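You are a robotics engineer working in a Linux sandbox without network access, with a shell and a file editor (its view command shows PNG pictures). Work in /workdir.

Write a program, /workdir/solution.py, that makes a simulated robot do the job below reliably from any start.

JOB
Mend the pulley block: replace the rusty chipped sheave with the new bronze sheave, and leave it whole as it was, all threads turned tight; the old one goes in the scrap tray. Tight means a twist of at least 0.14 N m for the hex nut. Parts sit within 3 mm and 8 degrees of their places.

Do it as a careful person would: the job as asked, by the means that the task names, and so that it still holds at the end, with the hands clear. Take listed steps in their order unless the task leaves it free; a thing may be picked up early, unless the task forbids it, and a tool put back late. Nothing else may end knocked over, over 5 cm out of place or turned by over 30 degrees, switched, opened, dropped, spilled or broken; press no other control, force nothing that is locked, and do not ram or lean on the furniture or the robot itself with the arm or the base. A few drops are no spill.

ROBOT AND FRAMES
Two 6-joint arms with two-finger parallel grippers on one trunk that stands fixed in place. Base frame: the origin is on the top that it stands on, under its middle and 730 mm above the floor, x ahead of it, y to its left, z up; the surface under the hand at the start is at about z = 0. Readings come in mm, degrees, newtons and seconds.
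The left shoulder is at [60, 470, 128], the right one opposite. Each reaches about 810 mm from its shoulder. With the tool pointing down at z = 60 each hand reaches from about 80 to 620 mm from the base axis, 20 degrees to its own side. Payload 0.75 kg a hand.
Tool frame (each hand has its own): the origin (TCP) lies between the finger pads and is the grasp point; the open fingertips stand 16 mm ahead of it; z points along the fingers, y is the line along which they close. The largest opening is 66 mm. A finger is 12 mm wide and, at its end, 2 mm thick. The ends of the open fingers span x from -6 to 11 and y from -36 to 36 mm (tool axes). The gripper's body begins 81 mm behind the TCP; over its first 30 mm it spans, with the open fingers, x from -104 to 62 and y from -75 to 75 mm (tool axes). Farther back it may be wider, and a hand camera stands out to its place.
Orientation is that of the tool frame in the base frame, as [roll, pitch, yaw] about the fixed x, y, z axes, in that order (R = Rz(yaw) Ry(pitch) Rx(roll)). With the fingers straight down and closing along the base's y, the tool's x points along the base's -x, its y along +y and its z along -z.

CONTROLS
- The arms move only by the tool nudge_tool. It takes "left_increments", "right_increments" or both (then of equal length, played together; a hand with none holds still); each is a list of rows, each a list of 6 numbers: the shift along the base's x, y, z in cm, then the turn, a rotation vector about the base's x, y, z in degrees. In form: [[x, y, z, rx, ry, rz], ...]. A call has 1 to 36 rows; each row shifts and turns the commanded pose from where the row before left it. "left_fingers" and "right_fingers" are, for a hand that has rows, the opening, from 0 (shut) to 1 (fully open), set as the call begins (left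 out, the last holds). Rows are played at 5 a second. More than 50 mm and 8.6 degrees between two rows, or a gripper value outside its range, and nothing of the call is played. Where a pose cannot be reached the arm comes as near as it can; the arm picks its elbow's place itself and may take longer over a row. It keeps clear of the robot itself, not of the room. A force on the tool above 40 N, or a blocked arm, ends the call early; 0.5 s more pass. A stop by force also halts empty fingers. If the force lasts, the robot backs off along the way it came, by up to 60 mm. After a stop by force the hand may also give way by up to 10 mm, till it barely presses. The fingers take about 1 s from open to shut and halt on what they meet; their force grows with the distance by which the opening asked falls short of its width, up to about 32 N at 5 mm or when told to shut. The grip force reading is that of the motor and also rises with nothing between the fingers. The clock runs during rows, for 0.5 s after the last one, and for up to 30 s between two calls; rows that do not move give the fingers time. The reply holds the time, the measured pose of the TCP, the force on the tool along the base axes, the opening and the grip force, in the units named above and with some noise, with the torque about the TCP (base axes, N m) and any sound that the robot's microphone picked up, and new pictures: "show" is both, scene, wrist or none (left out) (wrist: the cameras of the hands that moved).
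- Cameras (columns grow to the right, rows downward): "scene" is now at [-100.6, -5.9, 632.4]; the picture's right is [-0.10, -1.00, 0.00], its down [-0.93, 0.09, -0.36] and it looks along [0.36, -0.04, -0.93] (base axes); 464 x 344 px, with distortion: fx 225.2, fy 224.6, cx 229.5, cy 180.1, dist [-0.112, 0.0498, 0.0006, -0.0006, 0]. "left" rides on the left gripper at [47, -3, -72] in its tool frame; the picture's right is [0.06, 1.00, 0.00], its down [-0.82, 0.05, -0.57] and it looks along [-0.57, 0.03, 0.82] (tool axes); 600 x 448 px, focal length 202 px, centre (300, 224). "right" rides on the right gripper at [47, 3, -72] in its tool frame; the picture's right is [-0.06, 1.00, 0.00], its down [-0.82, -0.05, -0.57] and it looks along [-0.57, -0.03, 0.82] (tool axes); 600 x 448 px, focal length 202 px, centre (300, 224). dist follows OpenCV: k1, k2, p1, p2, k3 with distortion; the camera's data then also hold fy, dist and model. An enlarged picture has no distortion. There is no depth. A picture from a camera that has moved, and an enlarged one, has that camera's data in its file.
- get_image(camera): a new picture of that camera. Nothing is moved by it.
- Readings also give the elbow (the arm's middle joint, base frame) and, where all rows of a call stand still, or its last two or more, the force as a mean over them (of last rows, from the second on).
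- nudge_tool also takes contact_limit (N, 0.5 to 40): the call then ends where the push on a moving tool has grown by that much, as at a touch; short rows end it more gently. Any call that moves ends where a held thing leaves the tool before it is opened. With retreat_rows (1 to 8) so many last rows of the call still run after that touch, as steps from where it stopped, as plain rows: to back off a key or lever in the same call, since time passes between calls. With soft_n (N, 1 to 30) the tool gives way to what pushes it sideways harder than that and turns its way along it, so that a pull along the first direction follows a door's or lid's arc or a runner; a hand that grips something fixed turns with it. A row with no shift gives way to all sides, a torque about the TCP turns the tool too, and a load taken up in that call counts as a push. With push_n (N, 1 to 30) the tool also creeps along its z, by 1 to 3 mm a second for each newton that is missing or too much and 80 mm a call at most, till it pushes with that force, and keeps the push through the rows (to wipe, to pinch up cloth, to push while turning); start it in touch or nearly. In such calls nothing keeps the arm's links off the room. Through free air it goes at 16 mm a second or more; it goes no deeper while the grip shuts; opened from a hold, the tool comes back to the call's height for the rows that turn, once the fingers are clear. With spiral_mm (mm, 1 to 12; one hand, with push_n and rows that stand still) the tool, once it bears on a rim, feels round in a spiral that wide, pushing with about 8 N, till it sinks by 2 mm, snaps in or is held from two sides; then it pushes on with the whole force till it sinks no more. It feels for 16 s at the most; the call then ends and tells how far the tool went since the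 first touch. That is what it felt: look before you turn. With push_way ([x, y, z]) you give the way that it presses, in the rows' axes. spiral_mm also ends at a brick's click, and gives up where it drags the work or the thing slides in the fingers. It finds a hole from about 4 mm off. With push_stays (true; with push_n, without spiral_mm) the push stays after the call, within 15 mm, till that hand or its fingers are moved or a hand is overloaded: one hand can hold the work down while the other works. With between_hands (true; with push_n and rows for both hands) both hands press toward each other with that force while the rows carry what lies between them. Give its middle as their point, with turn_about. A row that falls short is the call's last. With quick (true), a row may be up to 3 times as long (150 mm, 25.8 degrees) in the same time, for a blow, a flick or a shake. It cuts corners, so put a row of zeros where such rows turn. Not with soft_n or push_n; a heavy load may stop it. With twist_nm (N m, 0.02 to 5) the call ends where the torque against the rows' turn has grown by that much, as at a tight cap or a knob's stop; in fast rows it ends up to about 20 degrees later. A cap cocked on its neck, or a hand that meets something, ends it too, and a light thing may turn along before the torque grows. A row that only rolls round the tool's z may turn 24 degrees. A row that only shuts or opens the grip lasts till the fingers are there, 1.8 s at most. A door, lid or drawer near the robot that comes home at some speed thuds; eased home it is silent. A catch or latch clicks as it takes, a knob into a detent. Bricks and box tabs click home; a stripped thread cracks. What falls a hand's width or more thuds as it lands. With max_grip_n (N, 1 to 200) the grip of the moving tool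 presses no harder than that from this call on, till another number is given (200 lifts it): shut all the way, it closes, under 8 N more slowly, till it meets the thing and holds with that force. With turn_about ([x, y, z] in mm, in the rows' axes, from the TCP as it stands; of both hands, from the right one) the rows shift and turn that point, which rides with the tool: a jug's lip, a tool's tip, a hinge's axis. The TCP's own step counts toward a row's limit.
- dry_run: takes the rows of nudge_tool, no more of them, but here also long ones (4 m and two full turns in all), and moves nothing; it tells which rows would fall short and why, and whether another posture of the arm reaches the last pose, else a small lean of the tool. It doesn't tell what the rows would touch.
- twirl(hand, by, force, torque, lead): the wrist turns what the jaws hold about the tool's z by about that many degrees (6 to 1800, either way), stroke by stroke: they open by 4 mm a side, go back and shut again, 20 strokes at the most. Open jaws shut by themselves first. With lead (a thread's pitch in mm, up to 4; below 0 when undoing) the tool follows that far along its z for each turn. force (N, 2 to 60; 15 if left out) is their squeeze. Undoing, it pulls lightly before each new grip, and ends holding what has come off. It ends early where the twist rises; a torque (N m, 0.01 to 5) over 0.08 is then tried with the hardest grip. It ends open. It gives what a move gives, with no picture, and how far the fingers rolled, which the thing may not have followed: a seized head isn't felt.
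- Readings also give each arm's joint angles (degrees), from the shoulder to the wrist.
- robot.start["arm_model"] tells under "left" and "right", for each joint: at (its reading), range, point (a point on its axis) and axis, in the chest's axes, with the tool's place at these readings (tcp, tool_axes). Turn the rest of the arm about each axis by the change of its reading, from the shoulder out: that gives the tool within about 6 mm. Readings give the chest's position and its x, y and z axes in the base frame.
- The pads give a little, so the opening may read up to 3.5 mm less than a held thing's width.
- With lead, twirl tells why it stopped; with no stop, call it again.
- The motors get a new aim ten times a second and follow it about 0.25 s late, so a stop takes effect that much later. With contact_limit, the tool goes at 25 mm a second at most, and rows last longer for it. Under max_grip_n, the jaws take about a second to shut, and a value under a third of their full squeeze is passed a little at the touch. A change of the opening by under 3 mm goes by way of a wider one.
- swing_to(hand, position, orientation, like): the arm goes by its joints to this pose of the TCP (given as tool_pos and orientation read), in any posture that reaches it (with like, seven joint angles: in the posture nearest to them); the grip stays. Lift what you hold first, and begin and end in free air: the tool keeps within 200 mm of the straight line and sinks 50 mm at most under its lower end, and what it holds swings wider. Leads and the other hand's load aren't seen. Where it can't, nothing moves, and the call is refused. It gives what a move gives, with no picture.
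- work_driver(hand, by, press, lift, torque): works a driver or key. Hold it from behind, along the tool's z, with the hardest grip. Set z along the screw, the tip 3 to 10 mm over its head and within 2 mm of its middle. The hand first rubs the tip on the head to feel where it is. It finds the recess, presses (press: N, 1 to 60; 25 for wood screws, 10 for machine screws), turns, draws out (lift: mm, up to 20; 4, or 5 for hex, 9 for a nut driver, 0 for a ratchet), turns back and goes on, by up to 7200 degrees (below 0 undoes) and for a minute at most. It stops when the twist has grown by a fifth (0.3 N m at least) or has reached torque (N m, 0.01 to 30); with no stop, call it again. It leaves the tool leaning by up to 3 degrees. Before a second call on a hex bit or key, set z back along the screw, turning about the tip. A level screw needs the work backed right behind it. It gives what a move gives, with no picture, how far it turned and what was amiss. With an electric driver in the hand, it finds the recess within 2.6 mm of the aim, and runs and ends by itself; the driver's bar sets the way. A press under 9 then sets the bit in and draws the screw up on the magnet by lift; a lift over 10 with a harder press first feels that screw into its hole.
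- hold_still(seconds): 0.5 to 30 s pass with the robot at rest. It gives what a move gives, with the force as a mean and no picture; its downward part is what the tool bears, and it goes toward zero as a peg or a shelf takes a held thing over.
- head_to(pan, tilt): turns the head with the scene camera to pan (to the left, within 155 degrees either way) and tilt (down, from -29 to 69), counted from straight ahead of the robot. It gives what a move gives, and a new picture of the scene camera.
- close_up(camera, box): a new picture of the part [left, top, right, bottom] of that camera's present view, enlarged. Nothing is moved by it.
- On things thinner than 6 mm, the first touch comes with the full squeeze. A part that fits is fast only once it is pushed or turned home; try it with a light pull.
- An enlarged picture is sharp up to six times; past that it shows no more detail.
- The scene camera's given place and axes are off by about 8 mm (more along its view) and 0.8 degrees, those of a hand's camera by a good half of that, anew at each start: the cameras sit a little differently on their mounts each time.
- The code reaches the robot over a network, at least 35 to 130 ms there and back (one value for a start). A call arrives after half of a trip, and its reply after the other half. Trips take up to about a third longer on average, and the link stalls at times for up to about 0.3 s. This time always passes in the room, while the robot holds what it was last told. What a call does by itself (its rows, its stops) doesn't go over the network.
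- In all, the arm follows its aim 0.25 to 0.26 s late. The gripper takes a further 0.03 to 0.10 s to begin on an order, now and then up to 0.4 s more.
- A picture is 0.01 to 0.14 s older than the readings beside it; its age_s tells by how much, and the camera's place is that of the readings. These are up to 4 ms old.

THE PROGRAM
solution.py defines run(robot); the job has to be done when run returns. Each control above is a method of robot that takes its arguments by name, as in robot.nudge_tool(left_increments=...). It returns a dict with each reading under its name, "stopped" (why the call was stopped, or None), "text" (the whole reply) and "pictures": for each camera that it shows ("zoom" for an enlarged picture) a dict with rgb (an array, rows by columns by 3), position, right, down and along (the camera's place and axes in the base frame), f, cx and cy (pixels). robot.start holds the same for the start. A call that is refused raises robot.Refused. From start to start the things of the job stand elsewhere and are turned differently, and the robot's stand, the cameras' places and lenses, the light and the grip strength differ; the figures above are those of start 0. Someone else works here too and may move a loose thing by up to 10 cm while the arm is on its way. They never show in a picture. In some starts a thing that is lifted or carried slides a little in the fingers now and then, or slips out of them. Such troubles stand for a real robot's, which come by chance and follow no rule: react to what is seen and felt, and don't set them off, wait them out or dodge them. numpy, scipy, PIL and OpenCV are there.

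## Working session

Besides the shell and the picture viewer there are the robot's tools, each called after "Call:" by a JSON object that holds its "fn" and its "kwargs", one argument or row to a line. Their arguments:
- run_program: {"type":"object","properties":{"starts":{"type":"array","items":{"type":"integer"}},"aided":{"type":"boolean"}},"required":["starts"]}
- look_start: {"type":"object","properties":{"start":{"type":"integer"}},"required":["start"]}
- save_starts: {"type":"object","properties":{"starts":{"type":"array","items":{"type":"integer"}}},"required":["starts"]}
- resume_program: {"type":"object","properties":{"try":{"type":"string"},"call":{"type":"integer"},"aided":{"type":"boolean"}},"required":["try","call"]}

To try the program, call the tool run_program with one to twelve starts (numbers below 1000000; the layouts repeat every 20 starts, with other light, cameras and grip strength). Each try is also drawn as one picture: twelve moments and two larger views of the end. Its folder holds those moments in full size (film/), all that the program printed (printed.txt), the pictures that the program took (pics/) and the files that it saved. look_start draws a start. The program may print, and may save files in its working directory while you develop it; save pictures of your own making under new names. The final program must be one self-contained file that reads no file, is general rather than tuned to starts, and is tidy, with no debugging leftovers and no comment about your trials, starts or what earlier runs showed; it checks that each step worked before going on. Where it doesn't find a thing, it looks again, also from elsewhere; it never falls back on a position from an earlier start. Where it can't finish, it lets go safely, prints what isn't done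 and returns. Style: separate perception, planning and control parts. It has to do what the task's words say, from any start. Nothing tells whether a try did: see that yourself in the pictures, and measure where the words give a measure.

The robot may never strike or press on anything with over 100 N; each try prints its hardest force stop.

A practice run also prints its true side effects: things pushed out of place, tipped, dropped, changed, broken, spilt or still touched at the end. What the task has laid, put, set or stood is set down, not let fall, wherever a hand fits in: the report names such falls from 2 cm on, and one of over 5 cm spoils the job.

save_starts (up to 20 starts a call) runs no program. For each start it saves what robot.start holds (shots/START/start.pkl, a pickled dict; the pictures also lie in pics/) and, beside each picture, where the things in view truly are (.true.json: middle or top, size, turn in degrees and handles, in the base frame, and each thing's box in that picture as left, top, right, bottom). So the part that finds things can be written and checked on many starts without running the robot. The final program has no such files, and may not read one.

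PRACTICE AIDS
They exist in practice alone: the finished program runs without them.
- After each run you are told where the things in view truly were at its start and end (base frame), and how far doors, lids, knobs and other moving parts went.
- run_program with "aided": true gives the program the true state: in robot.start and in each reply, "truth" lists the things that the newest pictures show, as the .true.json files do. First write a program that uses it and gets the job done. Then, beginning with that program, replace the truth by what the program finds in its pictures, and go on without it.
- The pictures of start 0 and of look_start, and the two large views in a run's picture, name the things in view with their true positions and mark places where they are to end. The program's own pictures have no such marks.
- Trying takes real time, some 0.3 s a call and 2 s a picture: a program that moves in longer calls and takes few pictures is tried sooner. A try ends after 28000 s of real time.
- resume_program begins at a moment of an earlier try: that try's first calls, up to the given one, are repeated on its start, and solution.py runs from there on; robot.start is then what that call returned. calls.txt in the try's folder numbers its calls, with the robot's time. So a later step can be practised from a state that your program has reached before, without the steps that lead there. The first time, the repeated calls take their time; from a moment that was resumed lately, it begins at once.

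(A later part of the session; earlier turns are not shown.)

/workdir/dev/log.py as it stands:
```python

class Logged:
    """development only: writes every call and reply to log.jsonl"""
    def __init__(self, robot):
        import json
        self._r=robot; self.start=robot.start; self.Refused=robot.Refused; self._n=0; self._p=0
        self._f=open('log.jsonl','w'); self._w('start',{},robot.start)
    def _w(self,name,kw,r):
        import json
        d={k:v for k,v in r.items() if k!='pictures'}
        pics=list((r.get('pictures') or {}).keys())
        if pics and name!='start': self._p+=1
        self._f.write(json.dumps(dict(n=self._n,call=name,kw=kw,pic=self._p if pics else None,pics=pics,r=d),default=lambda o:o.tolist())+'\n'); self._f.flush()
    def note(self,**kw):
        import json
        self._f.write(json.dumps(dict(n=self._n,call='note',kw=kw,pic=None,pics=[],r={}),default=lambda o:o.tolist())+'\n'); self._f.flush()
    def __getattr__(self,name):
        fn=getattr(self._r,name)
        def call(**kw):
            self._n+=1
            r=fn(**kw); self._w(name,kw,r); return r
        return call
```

View /workdir/v/m.png

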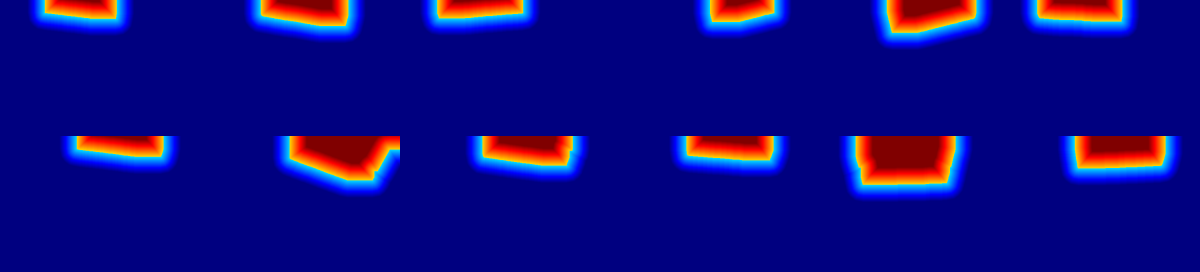

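```bash
cd /workdir && ls src dev && wc -l src/*.py && cat mk.sh && diff -r /tmp/src23 src
```

```text
dev:
an3.py
an4.py
ba1.pkl
ba1.py
ba2.pkl
ba2.py
ba3.py
ba4.py
ba5.py
ba6.py
calls.py
dbg.py
ed.py
ends.sh
ex10.py
ex11.py
ex12.py
ex13.py
ex2.py
ex3.py
ex4.py
ex5.py
ex6.py
ex7.py
ex8.py
ex9.py
exD.py
exM.py
exR.py
fit0.py
kin.py
lay.py
lib.py
lint.py
log.py
mkres.py
rec.sh
replay.py
rl.py
src_backup_1
stat.py
t_map.py
why.sh

src:
00_header.py
10_geometry.py
20_vision.py
22_shapes.py
23_things.py
24_handcam.py
27_planning.py
30_arm.py
40_hand.py
50_job.py
     5 src/00_header.py
   168 src/10_geometry.py
   260 src/20_vision.py
   149 src/22_shapes.py
   141 src/23_things.py
   335 src/24_handcam.py
   148 src/27_planning.py
   257 src/30_arm.py
   486 src/40_hand.py
   163 src/50_job.py
  2112 total
#!/bin/bash
# usage: mk.sh [experiment files]  -> development build
cd /workdir; cat src/*.py "$@" dev/log.py dev/dbg.py > solution.py; python3 -m py_compile solution.py; date
diff -r /tmp/src23/10_geometry.py src/10_geometry.py
27a28,31
> def unit(vector):
>     return vector / np.linalg.norm(vector)
> 
> 
91a96,100
> 
> 
> def along_sight(eye, point, height):
>     """Where the line of sight from eye through point is at this height."""
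>     return eye + (point - eye) * (height - eye[2]) / (point[2] - eye[2])
diff -r /tmp/src23/20_vision.py src/20_vision.py
219a220,224
> def edge_on(relative):
>     """Whether a part at this pose in the camera's frame shows too little of its face to be told."""
>     return unit(inverse(relative)[:3, 3])[2] < 0.2
> 
> 
227c232
<     fit.good &= fit.share > 0.66
---
>     fit.good &= fit.share > 0.66 and not edge_on(fit.relative)
241,242c246,250
< def leaning_guesses(view, part, place, doubt, count):
<     """The few poses, leaning or level, in which the part on the table near place best suits the picture."""
---
> def leaning_guesses(view, part, middle, doubt, foot, count):
>     """The few poses, leaning or level, that best suit the picture of a part whose lowest point is at the height foot.
> 
>     The part's middle is seen about where the point middle is.
>     """
245c253
<         guess = level(place, 0.0, -part.foot(attitude)) @ attitude
---
>         guess = pose(along_sight(view.camera[:3, 3], middle, foot - part.foot(attitude))) @ attitude
247,249c255,256
<         eye = inverse(relative)[:3, 3]
<         if eye[2] > 0.2 * np.linalg.norm(eye):
<             outline, offsets = part.outline(eye), inverse(attitude) @ shifts @ attitude
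---
>         if not edge_on(relative):
>             outline, offsets = part.outline(inverse(relative)[:3, 3]), inverse(attitude) @ shifts @ attitude
diff -r /tmp/src23/23_things.py src/23_things.py
45a46
>     edge_height = 0.0  # of its upper face, at its outer edge
78a80
>     edge_height = SHEAVE_HEIGHT - 1
88a91
>     edge_height = 4.1
diff -r /tmp/src23/24_handcam.py src/24_handcam.py
38a39,40
>         leaflet = self.opened(1 - self.opened(1 - paper, 100), 130)
>         self.past_leaflet = self.distances(1 - leaflet) - self.distances(leaflet)  # how far beyond its foot
75a78
>     FALLEN_FEET = (0.0,)  # the heights at which a fallen part is sought, so far as they differ in its size
115,116c118,119
<         eye, ray = view.camera[:3, 3], found[:3, 3] - view.camera[:3, 3]
<         return fit.share * fit.good, level(eye + ray * (guess[2, 3] - eye[2]) / ray[2], heading(found), guess[2, 3])
---
>         place = along_sight(view.camera[:3, 3], found[:3, 3], guess[2, 3])
>         return fit.share * fit.good, level(place, heading(found), place[2])
118,119c121,122
<     def examine_fallen(self, part, place):
<         """How well the part is seen near place, however it leans (0 if it is not), and its pose."""
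---
>     def examine_fallen(self, part, middle):
>         """How well the part is seen about middle, however it leans (0 if it is not), and its pose."""
121c124
<         view = self.look_at(box_around(level(place), part.radius + doubt, part.radius + doubt, 40))
---
>         view = self.look_at(box_around(level(middle), part.radius + doubt, part.radius + doubt, 40))
123c126
<                 for guess in leaning_guesses(view, part, place, doubt, 8)]
---
>                 for foot in self.FALLEN_FEET for guess in leaning_guesses(view, part, middle, doubt, foot, 8)]
125,126c128,131
<         foot, ray = part.foot(found), found[:3, 3] - view.camera[:3, 3]
<         return share, pose(-ray * foot / ray[2] * (foot < 15)) @ found  # near the table, it is taken to touch it
---
>         foot = part.foot(found)
>         if foot < 15:  # it is taken to touch the table
>             found[:3, 3] = along_sight(view.camera[:3, 3], found[:3, 3], found[2, 3] - foot)
>         return share * (foot < STUD_TOP + 20), found
142,145c147,148
<         if thing.colour:
<             places = TableMap(view, thing.height / 2 + 10 * thing.fallen).patches(thing, 6)
<         else:
<             places = self.small_shapes(thing, middle, 5)
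---
>         height = thing.height / 2 + 10 * thing.fallen
>         places = TableMap(view, height).patches(thing, 6) if thing.colour else self.small_shapes(thing, middle, 5)
148c151
<                 yield self.examine_fallen(thing, place)
---
>                 yield self.examine_fallen(thing, np.r_[place, height])
209c212
<     HEIGHT_DOUBT = 10.0
---
>     HEIGHT_DOUBT, FALLEN_FEET = 10.0, (0.0, 33.0)
diff -r /tmp/src23/27_planning.py src/27_planning.py
10a11
> LEAFLET_SLOPE = 2.7
56,57c57,59
<     points = apply(tool, fingers + body)
<     depth = max(0.0, -5 * points[:, 2].min())
---
>     points = apply(tool, fingers + body + [(x, y, -125) for x in (0, 95) for y in (-40, 40)])
>     in_leaflet = scene.table.at(scene.table.past_leaflet, points) + 25 - points[:, 2] / LEAFLET_SLOPE
>     depth = max(0.0, -5 * points[:, 2].min(), in_leaflet.max())
66c68
<     """The hand that best gets at a fallen part, and its tool's pose in the part's frame."""
---
>     """The hand that best gets at a fallen part, its tool's pose in the part's frame, and how awkward that is."""
79,81c81,91
<     if cost(best) > 80:
<         raise Trouble(f"no hand can get at the {part.name}")
<     return best
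---
>     return *best, cost(best)
> 
> 
> def plan_pressing(arm, part):
>     """The tool's poses before and after its fingertips press down the raised edge of a leaning part."""
>     normal, lever = part.pose[:3, 2], part.corners[:, 1].max() - 7
>     touch = part.pose[:3, 3] + lever * unit(UP - normal * normal[2]) + part.edge_height * normal
>     downhill = np.arctan2(normal[1], normal[0])
>     tool = handiest(arm, [pointing_down(touch, touch[2] + FINGERTIP, downhill + turn * DEG) for turn in (-20, 0, 20)],
>                     lambda tool: tool)
>     return [pose(way * unit(normal + UP)) @ tool for way in (15, -5 - lever * tilt(part.pose))]
102,103c112,113
<     outward = target[:2, 3] - arm.chain.shoulder[:2]
<     return level(outward / np.linalg.norm(outward) * min(0.0, arm.spare_reach(target) - 6)) @ target
---
>     outward = unit(target[:2, 3] - arm.chain.shoulder[:2])
>     return level(outward * min(0.0, arm.spare_reach(target) - 6)) @ target
diff -r /tmp/src23/40_hand.py src/40_hand.py
51c51
<             places.insert(0, np.clip(thing.pose[:2, 3], (170, -250), (330, 250)))
---
>             places.insert(0, np.clip(thing.pose[:2, 3], (170, -250), (420, 250)))
180,185c180,184
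<     def retrieve(self, part, grasp):
<         """Lifts a fallen part, with the tool at grasp in the part's frame, and holds it level."""
<         arm = self.arm
<         viewpoint = within_reach(arm, raised(backed(part.pose @ grasp, 50), 35))
<         self.travel(within_reach(arm, pointing_down(viewpoint[:3, 3], viewpoint[2, 3] + 20, heading(viewpoint))),
<                     opening=FULL_OPENING)
---
>     def approach_fallen(self, part, tool):
>         """Brings the open hand to some way off this pose of its tool, and finds the fallen part from there."""
>         viewpoint = within_reach(self.arm, raised(backed(tool, 50), 35))
>         above = pointing_down(viewpoint[:3, 3], viewpoint[2, 3] + 20, heading(viewpoint))
>         self.travel(within_reach(self.arm, above), opening=FULL_OPENING)
189a189,204
> 
>     def press_flat(self, part):
>         """Presses down the raised edge of a fallen part."""
>         self.approach_fallen(part, plan_pressing(self.arm, part)[1])
>         self.move(within_reach(self.arm, raised(plan_pressing(self.arm, part)[0], 15)), 12.0)
>         self.look(part)
>         self.arm.set_fingers(2)
>         before, after = plan_pressing(self.arm, part)
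>         self.move(before, 6.0)
>         self.arm.move(after, 2.5, free=False)
>         self.withdraw()
> 
>     def retrieve(self, part, grasp):
>         """Lifts a fallen part, with the tool at grasp in the part's frame, and holds it level."""
>         arm = self.arm
>         self.approach_fallen(part, part.pose @ grasp)
247,253c262,267
<         for doubt in 30.0, 10.0:
<             self.carry(place(turn))
<             self.check_grip()
<             seen, found = self.camera.examine(tray, tray.pose, doubt, 15 * DEG, self.held.hull(self.held_pose))
<             if seen < 0.6:
<                 raise Trouble(f"the {tray.name} is not where it was")
<             tray.pose = level(found[:2, 3], heading(tray.pose))
---
>         self.carry(place(turn))
>         self.check_grip()
>         seen, found = self.camera.examine(tray, tray.pose, 20.0, 10 * DEG, self.held.hull(self.held_pose))
>         if seen < 0.6 or distance(found[:3, 3], tray.pose[:3, 3]) > 30:
>             raise Trouble(f"the {tray.name} is not where it was")
>         tray.pose = level((found[:2, 3] + tray.pose[:2, 3]) / 2, heading(tray.pose))  # both cameras count alike
diff -r /tmp/src23/50_job.py src/50_job.py
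29c29,32
<             if not any(hand.search(thing) for hand in self.hands):
---
>             hands = self.hands
>             if thing.pose is not None:
>                 hands = sorted(hands, key=lambda hand: distance(hand.arm.chain.shoulder, thing.pose[:3, 3]))
>             if not any(hand.search(thing) for hand in hands):
56,60c59,70
<         else:
<             hand, grasp = plan_retrieval(self.scene, part, self.hands)
<             hand.retrieve(part, grasp)
<             self.lay_aside(hand, [hand])
<             hand.park()
---
>             return
>         hand, grasp, cost = plan_retrieval(self.scene, part, self.hands)
>         if cost > 35 and tilt(part.pose) > 20 * DEG:
>             nearest_hand(self.hands, [part.pose[:3, 3]]).press_flat(part)
>             self.park()
>             self.find(part)
>             hand, grasp, cost = plan_retrieval(self.scene, part, self.hands)
>         if cost > 80:
>             raise Trouble(f"no hand can get at the {part.name}")
>         hand.retrieve(part, grasp)
>         self.lay_aside(hand, [hand])
>         hand.park()
```

```bash
cd /workdir && cat src/27_planning.py src/50_job.py
```

```text
# ======================================================================================
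# Planning: which hand, which heading, which way, and where to lay things down
# ======================================================================================

MAST = np.zeros(2)  # the foot of the scene camera's mast
LOOK_HEIGHT = 88.0  # of the tool, for a first look from above; the fingers clear everything there
CARRY_LOW, CARRY_HIGH = 40.0, STUD_TOP + 13  # of a carried part's underside: over the table, and over the block
ROLL_LIMIT = 166 * DEG
LEAFLET_SLOPE = 2.7


def spare_reach(arm, places):
    """How much farther than to the farthest of these places the arm could work."""
    return min(arm.spare_reach(pointing_down(place, LOOK_HEIGHT, 0.0)) for place in places)


def nearest_hand(hands, places):
    return max(hands, key=lambda hand: spare_reach(hand.arm, places))


def clearance(arm, angles):
    """How much nearer the gripper's body may come to the mast, whose foot is wider, or to the arm's own shoulder."""
    back, *others = apply(arm.chain.forward(angles)[0], [(-80, 0, -95), (0, 45, -95), (0, -45, -95), (18, 0, -95)])
    to_mast = [distance(point, MAST) - np.interp(point[2], (114, 140), (71, 56)) for point in others]
    return min(*to_mast, distance(back, MAST) - 56, distance(back, arm.chain.shoulder) - 105)


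def awkwardness(arm, tool, roll=0.0):
    """How little room the gripper has at this pose, and how far its last joint is from roll."""
    angles = arm.angles_for(tool)
    if angles is None:
        return np.inf
    room = clearance(arm, angles)
    crowding = max(0.0, -room) + max(0.0, 15 - room) / 4
    return abs(angles[5] - roll) + crowding + 10 * (abs(angles[5]) > ROLL_LIMIT - 10 * DEG)


def handiest(arm, options, tool_for, roll=0.0, hindrance=lambda tool: 0.0):
    """The option whose tool pose is the least awkward."""
    return min(options, key=lambda option: awkwardness(arm, tool_for(option), roll) + hindrance(tool_for(option)))


def finger_hindrance(table, part, tool):
    """How much other things on the table are in the way of fingers that go round the part."""
    beside = apply(tool, [(0, side * (part.width / 2 + 35), 0) for side in (-1, 1)])
    return np.clip(15 - table.room_at(beside), 0, 15).sum() / 4


def clash(scene, part, tool):
    """How much too near (mm) the gripper, open round the part, comes to the table or to what stands on it."""
    fingers = [(3, side * (part.opening / 2 + 1 + 0.4 * back), FINGERTIP - back)
               for side in (-1, 1) for back in (0, 10, 20, 35)]
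    body = [(x, side * (42 + part.opening / 2), -75)
            for x in np.linspace(-104, 62, 6) for side in np.linspace(-1, 1, 5)]
    points = apply(tool, fingers + body + [(x, y, -125) for x in (0, 95) for y in (-40, 40)])
    in_leaflet = scene.table.at(scene.table.past_leaflet, points) + 25 - points[:, 2] / LEAFLET_SLOPE
    depth = max(0.0, -5 * points[:, 2].min(), in_leaflet.max())
    for thing in scene.others(part):
        x, y, z = apply(inverse(thing.pose), points).T
        for column_x, column_y, radius, top in thing.columns:
            depth = max(depth, np.minimum(radius + 20 - np.hypot(x - column_x, y - column_y), 3 * (top + 4 - z)).max())
    return depth


def plan_retrieval(scene, part, hands):
    """The hand that best gets at a fallen part, its tool's pose in the part's frame, and how awkward that is."""
    def cost(option):
        hand, grasp = option
        tool = part.pose @ grasp
        stretch = max(0.0, 25 - hand.arm.spare_reach(raised(backed(tool, 20), 20)))
        slopes = 15 * abs(tool[2, 1]) + 10 * tilt(grasp) + 8 * tilt(tool) ** 2
        effort = max(awkwardness(hand.arm, tool), awkwardness(hand.arm, flat @ grasp)) + 3 * (not hand.calibrated)
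        return effort + clash(scene, part, tool) + stretch / 2 + slopes

    flat = level(part.pose[:3, 3], heading(part.pose), CARRY_LOW)
    grasps = [part.grasp(pose(), turn, pitch * DEG) for turn in np.arange(0, 2 * np.pi, part.period or 15 * DEG)
              for pitch in (0, -11, 11, -22, 22)]
    best = min(((hand, grasp) for hand in hands for grasp in grasps), key=cost)
    return *best, cost(best)


def plan_pressing(arm, part):
    """The tool's poses before and after its fingertips press down the raised edge of a leaning part."""
    normal, lever = part.pose[:3, 2], part.corners[:, 1].max() - 7
    touch = part.pose[:3, 3] + lever * unit(UP - normal * normal[2]) + part.edge_height * normal
    downhill = np.arctan2(normal[1], normal[0])
    tool = handiest(arm, [pointing_down(touch, touch[2] + FINGERTIP, downhill + turn * DEG) for turn in (-20, 0, 20)],
                    lambda tool: tool)
    return [pose(way * unit(normal + UP)) @ tool for way in (15, -5 - lever * tilt(part.pose))]


def roll_range(arm, target):
    """The widest range over which the last joint can turn with the tool at target."""
    angles = arm.angles_for(pointing_down(target[:3, 3], target[2, 3], heading_for(arm, target[:3, 3], 0.0)))
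    rolls = np.linspace(-ROLL_LIMIT, ROLL_LIMIT, 67)
    crowded = np.array([angles is not None and clearance(arm, np.r_[angles[:5], roll]) < 0 for roll in rolls])
    ends = np.flatnonzero(np.r_[True, crowded, True])
    widest = np.diff(ends).argmax()
    return rolls[ends[widest]], rolls[ends[widest + 1] - 2]


def heading_for(arm, place, roll):
    """The tool's heading at this place when the last joint is at roll."""
    angles = arm.seed(pointing_down(place, 0.0, 0.0))
    return heading(arm.tool_at(np.r_[angles[:5], roll], arm.errors))


def within_reach(arm, target):
    """Target, drawn in toward the shoulder if the arm would be nearly stretched."""
    outward = unit(target[:2, 3] - arm.chain.shoulder[:2])
    return level(outward * min(0.0, arm.spare_reach(target) - 6)) @ target


def carry_height(part, place, block):
    """How high the part's underside must be at this place."""
    x, y, _ = apply(inverse(block.pose), (*place[:2], 0))
    return np.interp(np.hypot(max(0.0, abs(x) - STUD_X), y) - part.radius, (30, 60), (CARRY_HIGH, CARRY_LOW))


def route(arm, end):
    """Points on the tool's way to end: straight, but round the mast and the shoulder, and within reach."""
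    start = arm.tool[:3, 3]
    points = np.linspace(start, end, int(distance(start, end) / 15) + 2)
    for post, berth in (MAST, 150.0), (arm.chain.shoulder[:2], 250.0):
        near_ends = [distance(tip, post) + np.linalg.norm(points - tip, axis=1) / 2 for tip in (start, end)]
        outward = points[:, :2] - post
        spread = np.maximum(1.0, np.minimum(berth, np.minimum(*near_ends)) / np.linalg.norm(outward, axis=1))
        points[:, :2] = post + outward * spread[:, None]
    return points


def free_spot(scene, part, near, yaw, arms):
    """A pose on the bare table, close to near and handy for these arms, to lay the part down at."""
    spots = TableMap.CELLS[::4, ::4].reshape(-1, 2)
    footprint = spots[:, None] + apply(level((0, 0), yaw), [(0, 0, 0), *part.holes])[:, :2]
    room = scene.table.room_at(footprint)
    for other in scene.others(part):
        beyond = np.abs((footprint - other.pose[:2, 3]) @ other.pose[:2, :2]) - other.corners.max(0)
        room = np.minimum(room, np.linalg.norm(np.maximum(beyond, 0), axis=-1))
    margin = room.min(1) - part.corners[:, 1].max()
    shortfall = np.maximum(0, 45 - margin) + 5 * np.maximum(0, 28 - margin)
    shortfall += 3 * np.maximum(0, 160 - np.linalg.norm(spots - MAST, axis=1)) + np.maximum(0, 100 - spots[:, 0])
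    for arm in arms:
        reach = np.linalg.norm(spots - arm.chain.shoulder[:2], axis=1)
        shortfall += np.maximum(0, reach - 500) / 5 + 4 * np.maximum(0, reach - 555) + np.maximum(0, 300 - reach)
    return level(spots[np.argmin(np.linalg.norm(spots - near[:2], axis=1) + 10 * shortfall)], yaw)


# ======================================================================================
# The job
# ======================================================================================

class Job:
    """The steps of the repair. Each starts from a fresh look at the table, and is repeated if it fails."""

    ATTEMPTS = 8

    def __init__(self, robot):
        self.link = Link(robot)
        self.scene = Scene(self.link)
        self.block = self.scene.block
        self.hands = [Hand(self.link, side, self.scene) for side in ("left", "right")]

    def steps(self):
        scene = self.scene
        return ([(f"take off the {part.name}", self.take_off, part) for part in (*scene.nuts, scene.cheek)]
                + [(f"put the {scene.old.name} in the {scene.tray.name}", self.scrap, scene.old)]
                + [(f"put on the {part.name}", self.put_on, part) for part in (scene.new, scene.cheek)]
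                + [(f"screw the {nut.name} tight", self.screw_on, nut) for nut in scene.nuts]
                + [("look over the finished work", self.scrap, scene.old)])

    def find(self, *things):
        """Finds these things anew; those that the head does not see, with the hands' cameras."""
        for thing in self.scene.survey([thing for thing in things if not thing.mounted]):
            hands = self.hands
            if thing.pose is not None:
                hands = sorted(hands, key=lambda hand: distance(hand.arm.chain.shoulder, thing.pose[:3, 3]))
            if not any(hand.search(thing) for hand in hands):
                raise Trouble(f"the {thing.name} is nowhere to be seen")

    def lay_aside(self, hand, hands):
        """Lays the part in hand on a free spot that is handy for these hands."""
        place = hand.held_pose
        hand.lay_down(free_spot(self.scene, hand.held, place[:3, 3], heading(place), [other.arm for other in hands]))

    def fetch(self, part, goal):
        """Gets the part into a hand that reaches goal, if need be by way of the other hand and the table."""
        places = [self.block.place_of(part)[:3, 3], goal[:3, 3]]
        hand = nearest_hand(self.hands, places)
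        giver, taker = (nearest_hand(self.hands, [place]) for place in places)
        if spare_reach(hand.arm, places) < 22 and giver is not taker:
            giver.take(part)
            self.lay_aside(giver, self.hands)
            giver.park()
            self.find(self.block, part)
            hand = taker
        hand.take(part)
        return hand

    def retrieve(self, part):
        """Lays a fallen part flat on a free spot, unless it lies where it belongs."""
        self.find(part)
        if part is self.scene.old and self.scene.tray.holds(part):
            part.pose, part.fallen = level(part.pose[:3, 3]), False
            return
        hand, grasp, cost = plan_retrieval(self.scene, part, self.hands)
        if cost > 35 and tilt(part.pose) > 20 * DEG:
            nearest_hand(self.hands, [part.pose[:3, 3]]).press_flat(part)
            self.park()
            self.find(part)
            hand, grasp, cost = plan_retrieval(self.scene, part, self.hands)
        if cost > 80:
            raise Trouble(f"no hand can get at the {part.name}")
        hand.retrieve(part, grasp)
        self.lay_aside(hand, [hand])
        hand.park()

    def take_off(self, part):
        self.find(self.block, part)
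        if part.mounted:
            hand = nearest_hand(self.hands, [self.block.place_of(part)[:3, 3]])
            hand.unscrew(part) if isinstance(part, Nut) else hand.take(part)
            self.lay_aside(hand, [hand])

    def scrap(self, part):
        tray = self.scene.tray
        self.find(self.block, part, tray)
        if not tray.holds(part):
            self.fetch(part, tray.pose).lay_in(tray)
            self.park()
            self.find(self.block, part, tray)
        if not tray.holds(part):
            raise Trouble(f"the {part.name} is not in the {tray.name}")

    def put_on(self, part):
        self.find(self.block, part)
        if not part.mounted:
            self.fetch(part, self.block.pose).slide_on()

    def screw_on(self, nut):
        self.find(self.block, nut)
        seat = self.block.pose @ nut.seat
        hand = nearest_hand(self.hands, [seat[:3, 3]])
        if not nut.mounted:
            hand = self.fetch(nut, seat)
            hand.start_nut()
        elif nut.lift > 4:  # its thread has not taken well
            hand.unscrew(nut)
            hand.start_nut()
        else:
            hand.reach_for_nut(nut, 1)
            hand.shut_on(nut)
        hand.screw_down(nut)

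    def park(self):
        for hand in self.hands:
            hand.park()

    def clear_hands(self):
        """Lays down whatever is still held, and takes both hands away."""
        for hand in self.hands:
            if hand.arm.command is None:
                hand.arm.synchronise()
            if hand.held and (hand.held.mounted or hand.arm.opening < 0.7 * hand.held.width):
                hand.let_go(hand.feels_part())
            elif hand.held:
                self.lay_aside(hand, [hand])
            elif hand.arm.tool[2, 3] < LOOK_HEIGHT - 12 or hand.arm.opening < 20:
                hand.withdraw()
        self.park()

    def attempt(self, name, step, part):
        """Tells whether the step could be done."""
        for failures in range(self.ATTEMPTS):
            try:
                self.clear_hands()
                for loose in self.scene.loose_parts():
                    if loose.fallen:
                        self.retrieve(loose)
                step(part)
                return True
            except Trouble as trouble:
                print(f"While trying to {name}: {trouble}.")
                if failures and not part.mounted:
                    part.lose()
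        return False

    def give_up(self, steps):
        """Lets go safely, and tells what is left to do."""
        for _ in range(3):
            try:
                self.clear_hands()
                break
            except Trouble as trouble:
                print(f"While letting go: {trouble}.")
        print("Not done: " + "; ".join(name for name, _, _ in steps) + ".")

    def run(self):
        steps = self.steps()
        while steps and self.attempt(*steps[0]):
            steps.pop(0)
        if steps:
            self.give_up(steps)
        else:
            print("The pulley block is mended.")


def run(robot):
    Job(robot).run()
```

```bash
cd /workdir && cat src/40_hand.py
```

```text
class Hand:
    """An arm with its camera: takes parts, lays them down, fits them on the block and turns nuts."""

    TIGHT = 0.17  # N m beyond the wrist's own friction; the job asks for 0.14

    def __init__(self, link, side, scene):
        self.arm = Arm(link, side)
        self.camera = HandCamera(link, self.arm)
        self.scene, self.block = scene, scene.block
        self.calibrated = False
        self.held, self.grip = None, None  # a part, and its pose in the tool's frame
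        self.rest = np.array([300.0, np.sign(self.arm.chain.shoulder[1]) * 390, 220.0])

    @property
    def held_pose(self):
        return self.arm.tool @ self.grip

    # -- moving and looking --

    def move(self, target, step=35.0, **options):
        if not self.arm.move(target, step, **options) or np.linalg.norm(difference(target, self.arm.tool)[:3]) > 25:
            raise Trouble(f"the {self.arm.side} arm was stopped on its way")

    def travel(self, target, **options):
        """Goes to target over everything on the table; with a part, no higher than is needed."""
        points = route(self.arm, target[:3, 3])
        if self.held:
            points[:, 2] = [self.grip[2, 3] + carry_height(self.held, point, self.block) for point in points]
            self.rise(points[0, 2] - 5, 5.0)
        self.move(target, 25.0 if self.held else 40.0, via=points, **options)

    def rise(self, height, step=12.0):
        """Goes straight up until the tool is at this height."""
        tool = self.arm.tool
        if tool[2, 3] < height - 2:
            self.move(within_reach(self.arm, raised(tool, height - tool[2, 3])), step, free=False)

    def park(self):
        """Takes the empty hand out of the other's way and out of the scene camera's view."""
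        if distance(self.arm.tool[:3, 3], self.rest) > 40:
            self.rise(LOOK_HEIGHT - 8)
            roll = np.clip(self.arm.angles[5], -160 * DEG, 160 * DEG)
            self.travel(pointing_down(self.rest, self.rest[2], heading_for(self.arm, self.rest, roll)))

    def search(self, thing):
        """Looks for the thing from a few places above the table. Tells whether it was found."""
        places = [(x, np.sign(self.rest[1]) * 130) for x in (170, 330)]
        if thing.pose is not None and distance(thing.pose[:3, 3], self.arm.chain.shoulder) < 600:
            places.insert(0, np.clip(thing.pose[:2, 3], (170, -250), (420, 250)))
        found = False
        while places and not found:
            self.travel(within_reach(self.arm, pointing_down(places.pop(0), 170.0, 0.0)), opening=FULL_OPENING)
            found = self.scene.search(self.camera, self.camera.picture(), thing, self.camera.pose[:2, 3])
        self.park()
        return found

    def look(self, thing, doubt=4.0):
        """Looks for the thing near its known pose, past whatever is held, and updates that pose."""
        for span in doubt, doubt + 25:
            view = self.camera.look_at(thing.surroundings(thing.pose, span + 4))
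            if self.held:
                view.hide_behind(self.held.hull(self.held_pose))
            yaw_doubt = min(15 * DEG, span * DEG) if thing.radius > 20 else np.pi
            locate = self.camera.locate_fallen if thing.fallen else self.camera.locate
            found = locate(view, thing.outline, thing.pose, span, min(yaw_doubt, thing.period / 2))
            if found is not None:
                thing.pose = found
                return
        self.calibrated &= thing is not self.block
        raise Trouble(f"the {thing.name} is not where it was")

    def calibrate(self, thing):
        """Learns how far the camera's mount and the arm's readings are off, from several views of a thing."""
        def viewpoint(turn, step=(0, 0)):
            above = pointing_down(thing.pose[:3, 3], LOOK_HEIGHT + 5, heading(expected) + turn)
            return within_reach(self.arm, above @ level(step))

        expected, sightings = thing.pose, []
        turn = handiest(self.arm, (0.0, np.pi), viewpoint)
        self.travel(viewpoint(turn), opening=FULL_OPENING)
        self.camera.refine_mount()
        self.camera.doubt_errors()
        self.look(thing, 35.0)
        self.camera.doubt_errors()
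        for step in rectangle(30, 22):
            self.move(viewpoint(turn, step))
            self.look(thing, 10.0)
            sightings.append((self.arm.angles, apply(inverse(self.arm.tool), thing.pose[:3, 3])))
        self.camera.reconcile(sightings)
        self.arm.shift_frame(expected[:2, 3] - apply(self.arm.tool, sightings[-1][1])[:2])
        thing.pose, self.calibrated = expected, True

    def approach(self, part, yaw):
        """Brings the empty hand from its rest to above the part, and finds the part with its own camera."""
        thing = self.block if part.mounted else part
        if not self.calibrated:
            self.calibrate(self.block if spare_reach(self.arm, [self.block.pose[:3, 3]]) > 20 else thing)
        target = within_reach(self.arm, pointing_down(self.block.place_of(part)[:3, 3], LOOK_HEIGHT, yaw))
        angles = self.arm.angles_for(target)
        if angles is not None and abs(angles[5] - self.arm.command[5]) > 90 * DEG:
            self.arm.roll(angles[5] - self.arm.command[5])
        self.travel(target, opening=FULL_OPENING)
        expected = thing.pose
        self.look(thing, 18.0)
        thing.pose = self.arm.shift_frame(expected[:2, 3] - thing.pose[:2, 3]) @ thing.pose

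    def hover(self, part, yaw):
        """Goes from above the part to just over it, and looks again."""
        target = raised(part.grasp(self.block.place_of(part), yaw), part.hover_height)
        self.move(target, 12.0, via=[(*target[:2, 3], max(target[2, 3], LOOK_HEIGHT - 8))], opening=part.opening)
        self.look(self.block if part.mounted else part)

    def straddle(self, part, yaw):
        """Lowers the open fingers to either side of the part."""
        target = part.grasp(self.block.place_of(part), yaw)
        overhead = raised(target, self.arm.tool[2, 3] - target[2, 3])
        self.arm.settle(overhead, (part.opening - part.width) / 4, 4.0, 3 * DEG)
        self.move(target, 5.0)
        self.look(self.block if part.mounted else part)
        self.arm.settle(part.grasp(self.block.place_of(part), yaw), part.grip_play, 0.8)

    # -- taking and laying down --

    def shut_on(self, part):
        if abs(self.arm.set_fingers(0) - part.width) > 3.2:
            self.arm.set_fingers(max(part.opening, self.arm.opening + 8))
            raise Trouble(f"the fingers did not shut on the {part.name}")

    def hold(self, part, place):
        """Notes that the part at place is now in the fingers, which have centred it and squared it up."""
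        relative = inverse(self.arm.tool) @ place
        turn = wrap(heading(inverse(relative)), np.pi if isinstance(part, Cheek) else 2 * np.pi)
        self.grip = relative @ level((0, 0), turn)
        self.grip[1, 3] = 0.0
        self.held, self.arm.load, part.pose = part, part.weight, place

    def feels_part(self):
        return abs(self.arm.opening - self.held.width) < 5

    def sees_part(self):
        """Measures how the part sits in the fingers. Tells whether it was seen there."""
        for doubt in 4.0, 13.0:
            grip = self.camera.in_hand(self.held, self.grip, doubt)
            if grip is not None:
                self.grip = grip
                return True
        return False

    def check_grip(self):
        """Makes sure that the part is still well between the fingers."""
        part = self.held
        if not (self.feels_part() and self.sees_part()) or self.grip[2, 3] - FINGERTIP > part.grip_height + 4.0:
            raise Trouble(f"the {part.name} has slid in the fingers")

    def take(self, part):
        """Lifts a part off the table or off the block."""
        place = self.block.place_of(part)
        turns = (0.0, np.pi) if part.mounted else np.arange(0, 2 * np.pi, 30 * DEG)
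        turn = handiest(self.arm, turns, lambda turn: part.grasp(place, heading(place) + turn),
                        hindrance=lambda tool: finger_hindrance(self.scene.table, part, tool))
        yaw = heading(part.grasp(place, heading(place) + turn))
        self.approach(part, yaw)
        self.hover(part, yaw)
        self.straddle(part, yaw)
        self.shut_on(part)
        self.hold(part, self.block.place_of(part))
        self.lift()

    def lift(self):
        """Raises the part just gripped until it is clear of everything."""
        part = self.held
        self.rise(self.grip[2, 3] + carry_height(part, part.pose[:3, 3], self.block), 4.0 if part.mounted else 10.0)
        if part.mounted and self.held_pose[2, 3] < STUD_TOP + 4:
            raise Trouble(f"the {part.name} does not come off")
        part.mounted = False
        self.check_grip()

    def approach_fallen(self, part, tool):
        """Brings the open hand to some way off this pose of its tool, and finds the fallen part from there."""
        viewpoint = within_reach(self.arm, raised(backed(tool, 50), 35))
        above = pointing_down(viewpoint[:3, 3], viewpoint[2, 3] + 20, heading(viewpoint))
        self.travel(within_reach(self.arm, above), opening=FULL_OPENING)
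        if not self.calibrated:
            self.camera.refine_mount()
        self.move(viewpoint)
        self.look(part, 20.0)

    def press_flat(self, part):
        """Presses down the raised edge of a fallen part."""
        self.approach_fallen(part, plan_pressing(self.arm, part)[1])
        self.move(within_reach(self.arm, raised(plan_pressing(self.arm, part)[0], 15)), 12.0)
        self.look(part)
        self.arm.set_fingers(2)
        before, after = plan_pressing(self.arm, part)
        self.move(before, 6.0)
        self.arm.move(after, 2.5, free=False)
        self.withdraw()

    def retrieve(self, part, grasp):
        """Lifts a fallen part, with the tool at grasp in the part's frame, and holds it level."""
        arm = self.arm
        self.approach_fallen(part, part.pose @ grasp)
        self.move(within_reach(arm, backed(part.pose @ grasp, 45)), 12.0, opening=part.opening)
        for way, play in (part.hover_height, 2.0), (0.0, 1.0):
            self.move(backed(part.pose @ grasp, way + 1), 5.0)
            self.look(part)
            arm.settle(backed(part.pose @ grasp, way), 1.3 * play, play, 3 * DEG)
        self.shut_on(part)
        self.hold(part, part.pose)
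        height = max(carry_height(part, part.pose[:3, 3], self.block), part.pose[2, 3] + 15)
        self.rise(arm.tool[2, 3] + height - part.pose[2, 3], 4.0)
        flat = level(part.pose[:3, 3], heading(self.held_pose), height)
        self.move(within_reach(arm, flat @ inverse(self.grip)))
        self.check_grip()

    def let_go(self, surely_flat=True):
        """Opens the fingers where the part now rests, and leaves it."""
        part, place = self.held, self.held_pose
        self.held, self.arm.load = None, 0.0
        part.pose, part.fallen = level(place[:3, 3], heading(place)), False
        if not surely_flat:
            part.lose()
        self.withdraw()

    def withdraw(self):
        """Ends any pressing, opens the fingers a little and takes them straight up."""
        self.arm.relax()
        self.arm.set_fingers(max(self.arm.opening + 12, 30))
        self.rise(LOOK_HEIGHT - 8)

    def set_down(self, place):
        """Lowers the held part onto the surface at place, until it bears on it."""
        self.move(raised(place, 5.0) @ inverse(self.grip), 10.0)
        for _ in range(4):
            height = self.arm.tool[2, 3]
            depth = max(0.0, self.held_pose[2, 3] - place[2, 3]) + 4.5
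            self.arm.sink(depth)
            if height - self.arm.tool[2, 3] < depth - 2.5:
                break

    def carry(self, place):
        """Carries the held part to above place."""
        height = carry_height(self.held, place[:3, 3], self.block) - place[2, 3]
        self.travel(within_reach(self.arm, raised(place, height) @ inverse(self.grip)))

    def lay_down(self, spot):
        if self.held.period < np.pi and tilt(self.grip) < 5 * DEG:
            spot = level(spot[:3, 3], heading_for(self.arm, spot[:3, 3], np.clip(self.arm.angles[5], -2.5, 2.5)))
        self.carry(spot)
        surely_flat = self.sees_part()
        self.set_down(spot)
        self.let_go(surely_flat)

    def lay_in(self, tray):
        def place(turn):
            return tray.pose @ level((0, 0), turn, TRAY_FLOOR)

        turn = handiest(self.arm, np.arange(45, 360, 90) * DEG, lambda turn: place(turn) @ inverse(self.grip),
                        self.arm.angles[5])
        self.carry(place(turn))
        self.check_grip()
        seen, found = self.camera.examine(tray, tray.pose, 20.0, 10 * DEG, self.held.hull(self.held_pose))
        if seen < 0.6 or distance(found[:3, 3], tray.pose[:3, 3]) > 30:
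            raise Trouble(f"the {tray.name} is not where it was")
        tray.pose = level((found[:2, 3] + tray.pose[:2, 3]) / 2, heading(tray.pose))  # both cameras count alike
        self.set_down(place(turn))
        self.let_go()

    # -- fitting parts on the block --

    def tool_over_seat(self, turn, height):
        """The tool's pose that holds the part level over its seat, its underside at this height."""
        return self.block.pose @ level(self.held.seat[:3, 3], turn, height) @ inverse(self.grip)

    def look_past_held(self):
        """Refreshes the block's pose with the part over it. The cheek hides all but the stud under its hole."""
        if not isinstance(self.held, Cheek):
            self.look(self.block)
            return
        end = np.sign(apply(inverse(self.block.pose), self.camera.pose[:3, 3])[0])
        stud = self.camera.stud(self.block.pose @ level((end * STUD_X, 0)))
        if stud is not None:
            self.block.pose = stud @ level((-end * STUD_X, 0))

    def look_from_beside(self, turn):
        """Finds the block from a place where the held part does not hide its posts."""
        part, over = self.held, self.tool_over_seat(turn, CARRY_HIGH)
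        beside = max((over @ pose(step) for step in part.steps_aside),
                     key=lambda tool: min(self.arm.spare_reach(tool), distance(tool[:3, 3], MAST) - 120))
        self.travel(within_reach(self.arm, beside))
        self.check_grip()
        self.look(self.block, 15.0)
        if isinstance(part, Nut):  # the block's pose is now the cheek's, which has some play on the studs
            stud = self.camera.stud(self.block.pose @ level(part.seat[:3, 3]))
            if stud is not None:
                part.seat = raised(inverse(self.block.pose) @ stud, NUT_SEAT)

    def line_up(self, turn):
        """Holds the part a few mm over the posts with its holes in line with them. Returns the gap."""
        part, arm = self.held, self.arm
        self.look_from_beside(turn)
        if isinstance(part, Cheek):
            self.move(within_reach(arm, self.tool_over_seat(turn, CARRY_HIGH)), 15.0)
        target = arm.above(self.tool_over_seat(turn, part.entry), 4.5)
        self.move(target, 5.0, via=[(*target[:2, 3], arm.tool[2, 3] - 3)])
        tolerance = np.r_[0.3, 0.3, 1.5, 1.3 * DEG, 1.3 * DEG, (0.4 if len(part.holes) > 1 else 2.0) * DEG]
        for trims in range(11):
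            self.look_past_held()
            entry = self.tool_over_seat(turn, part.entry)
            gap = arm.tool[2, 3] - entry[2, 3]
            miss = max(map(distance, apply(arm.above(entry, gap) @ self.grip, part.holes),
                           apply(self.held_pose, part.holes)))
            if miss < 0.5 + 0.05 * trims and gap < 7.5 and tilt(self.held_pose) < 2 * DEG:
                return gap
            arm.trim(arm.above(entry, np.clip(gap, 3.5, 5.0)), tolerance)
        raise Trouble(f"the {part.name} could not be lined up")

    def start_on_posts(self, roll=0.0):
        """Puts the held part over the tips of its posts. Returns its turn on the seat."""
        part = self.held
        turn = handiest(self.arm, part.turns_on_seat, lambda turn: self.tool_over_seat(turn, part.entry), roll)
        for _ in range(4):
            self.arm.sink(self.line_up(turn) + 5.5, press=True)
            if self.held_pose[2, 3] < part.entry - 1.0:
                return turn
            self.rise(self.grip[2, 3] + CARRY_HIGH, 5.0)
        self.calibrated = False
        raise Trouble(f"the {part.name} does not go on")

    def slide_on(self):
        """Slides the held sheave or cheek down to its seat and lets go."""
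        part, turn = self.held, self.start_on_posts()
        for allowed in 2.0, 4.0, 6.0:  # mm; the part may have slid down in the fingers
            self.arm.move(self.tool_over_seat(turn, part.seat[2, 3] - 2), 2.5, free=False)
            if self.held_pose[2, 3] < part.seat[2, 3] + allowed:
                part.mounted = True
                return self.let_go()
            self.arm.load = 0.0
            self.sees_part()
        raise Trouble(f"the {part.name} sticks above its seat")

    # -- turning nuts --

    def measure_nut(self, nut):
        """Sees how high the mounted nut stands, and how it is turned."""
        found = self.camera.on_stud(self.block.place_of(nut), nut.lift)
        if found is None:
            self.calibrated = False
            raise Trouble(f"the {nut.name} is not seen on its stud")
        nut.lift = float(np.clip(found[2, 3] - NUT_SEAT, 0.0, nut.THREAD))
        nut.seat = level(nut.seat[:3, 3], heading(found) - heading(self.block.pose), NUT_SEAT)

    def reach_for_nut(self, nut, sense):
        """Puts the open fingers round a mounted nut, with the wrist ready to turn in this sense."""
        place = self.block.place_of(nut)
        low, high = roll_range(self.arm, nut.grasp(place, 0.0))
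        yaw = heading_for(self.arm, place[:3, 3], (low if sense > 0 else high) + sense * 36 * DEG)
        self.approach(nut, yaw)
        self.hover(nut, yaw)
        self.measure_nut(nut)
        self.straddle(nut, yaw)

    def stroke(self, nut, end, step=23.5 * DEG, **options):
        """Turns the gripped nut until the wrist is at end, following the thread. Tells whether it got there."""
        start, height, lift = self.arm.angles[5], nut.grip_height, nut.lift
        nut.lift = min(nut.THREAD, lift - (end - start) / (2 * np.pi) * nut.PITCH)
        done = self.arm.roll(end - self.arm.command[5], nut.grip_height - height, step, **options)
        nut.lift = min(nut.THREAD, lift - (self.arm.angles[5] - start) / (2 * np.pi) * nut.PITCH)
        return done

    def regrip(self, nut, end, recentre):
        """Opens, turns the wrist by whole flats toward end and shuts on the nut again."""
        arm = self.arm
        arm.set_fingers(22)
        if abs(end - arm.command[5]) >= nut.period:
            arm.roll(np.trunc((end - arm.command[5]) / nut.period) * nut.period)
        if recentre or abs(arm.tool[2, 3] - FINGERTIP - NUT_SEAT - nut.grip_height) > nut.height_play:
            self.recentre(nut)
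        self.shut_on(nut)

    def recentre(self, nut):
        """Looks at the nut between the open fingers and sets them square round it."""
        arm = self.arm
        self.look(self.block)
        self.measure_nut(nut)
        target = nut.grasp(self.block.place_of(nut), heading(arm.tool))
        miss = arm.fingertip_miss(target)
        if abs(miss[5]) > 3 * DEG:
            beyond = abs(arm.command[5] - miss[5]) > ROLL_LIMIT
            arm.roll(-miss[5] + beyond * np.sign(miss[5]) * nut.period)
        if np.hypot(*miss[:2]) > 1.3 or abs(miss[2]) > nut.height_play:
            arm.set_fingers(nut.opening)
            target = pointing_down(target[:3, 3], target[2, 3], heading(arm.tool))
            arm.settle(target, 0.8, 0.9 * nut.height_play, 2 * DEG)

    def comes_away(self):
        """Tries the gripped nut with a light pull."""
        height, pull = self.arm.tool[2, 3], self.arm.give(6.0) + 2
        self.arm.sink(-pull, press=True)
        if self.arm.tool[2, 3] < height + pull / 2:
            self.arm.relax()
            return False
        return True

    def unscrew(self, nut):
        """Turns a nut off its stud and lifts it."""
        arm = self.arm
        self.reach_for_nut(nut, -1)
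        low, high = roll_range(arm, arm.tool)
        self.shut_on(nut)
        self.stroke(nut, arm.command[5] - 12 * DEG, 3 * DEG)
        remaining = (nut.THREAD + 0.7 - nut.lift) / nut.PITCH * 2 * np.pi
        for count in range(24):
            remaining -= arm.command[5] - low
            place, height = self.block.place_of(nut), arm.tool[2, 3]
            if not self.stroke(nut, low):
                break
            lifted_off = remaining < 2 * np.pi and arm.tool[2, 3] > height + 2.2
            if (remaining < 0 or lifted_off) and self.comes_away():
                self.hold(nut, raised(place, arm.tool[2, 3] - height))
                return self.lift()
            self.regrip(nut, high, count % 3 == 0 or remaining < high - low)
        raise Trouble(f"the {nut.name} does not come off")

    def start_nut(self):
        """Sets the held nut on its stud and gives it its first turn."""
        nut = self.held
        self.start_on_posts(-100 * DEG)
        nut.mounted, nut.lift, self.held = True, nut.THREAD, None
        self.stroke(nut, roll_range(self.arm, self.arm.tool)[1], 15 * DEG, twist_nm=0.12)
        self.arm.relax()

    def run_down(self, nut, end):
        """One stroke down the thread: fast while the nut is well above the cheek. Tells whether it ran freely."""
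        free_run = (nut.lift - 1.2) / nut.PITCH * 2 * np.pi
        if free_run > 20 * DEG:
            return self.stroke(nut, min(end, self.arm.command[5] + free_run), twist_nm=0.12)
        return self.stroke(nut, end, 4.5 * DEG, twist_nm=0.075)

    def pull_round(self, nut):
        """A short turn of the seated nut, bearing down so that the block stays put. Tells whether the twist got high.

        The twist either ends the turn or, in a weak grip, forces the fingers apart.
        """
        arm, width = self.arm, self.arm.opening
        arm.sink(arm.give(8.0), press=True)
        stopped = not self.stroke(nut, arm.command[5] + 20 * DEG, 5 * DEG, twist_nm=self.TIGHT)
        hard = stopped or arm.opening > width + 0.6
        if not stopped:
            arm.relax()
        return hard

    def tighten(self, nut, low, high):
        """Pulls the seated nut round until it has twice taken the twist and hardly yields. Tells whether it did."""
        def grip_afresh():
            self.regrip(nut, low if self.arm.command[5] > high - 30 * DEG else self.arm.command[5], True)
            return heading(nut.seat)

        hard_pulls, turn = 0, grip_afresh()
        for _ in range(5):
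            if nut.lift > 2.5:
                break
            hard = self.pull_round(nut)
            before, turn = turn, grip_afresh()
            hard_pulls, yielded = hard_pulls + hard, abs(wrap(turn - before, nut.period))
            if hard_pulls >= 2 and yielded < 5 * DEG:
                return True
            if not hard and yielded > 14 * DEG:
                break
        return False

    def screw_down(self, nut):
        """Runs the gripped nut down its thread and tightens it."""
        low, high = roll_range(self.arm, self.arm.tool)
        stops = 0
        for count in range(36):
            if self.arm.command[5] > high - 30 * DEG:
                self.regrip(nut, low, count % 3 == 0 or nut.lift < 3)
            stops = 0 if self.run_down(nut, high) else stops + 1
            if stops and nut.lift < 2 and self.tighten(nut, low, high):
                return self.withdraw()
            if stops > 3:
                break
        raise Trouble(f"the {nut.name} does not come down tight")
```

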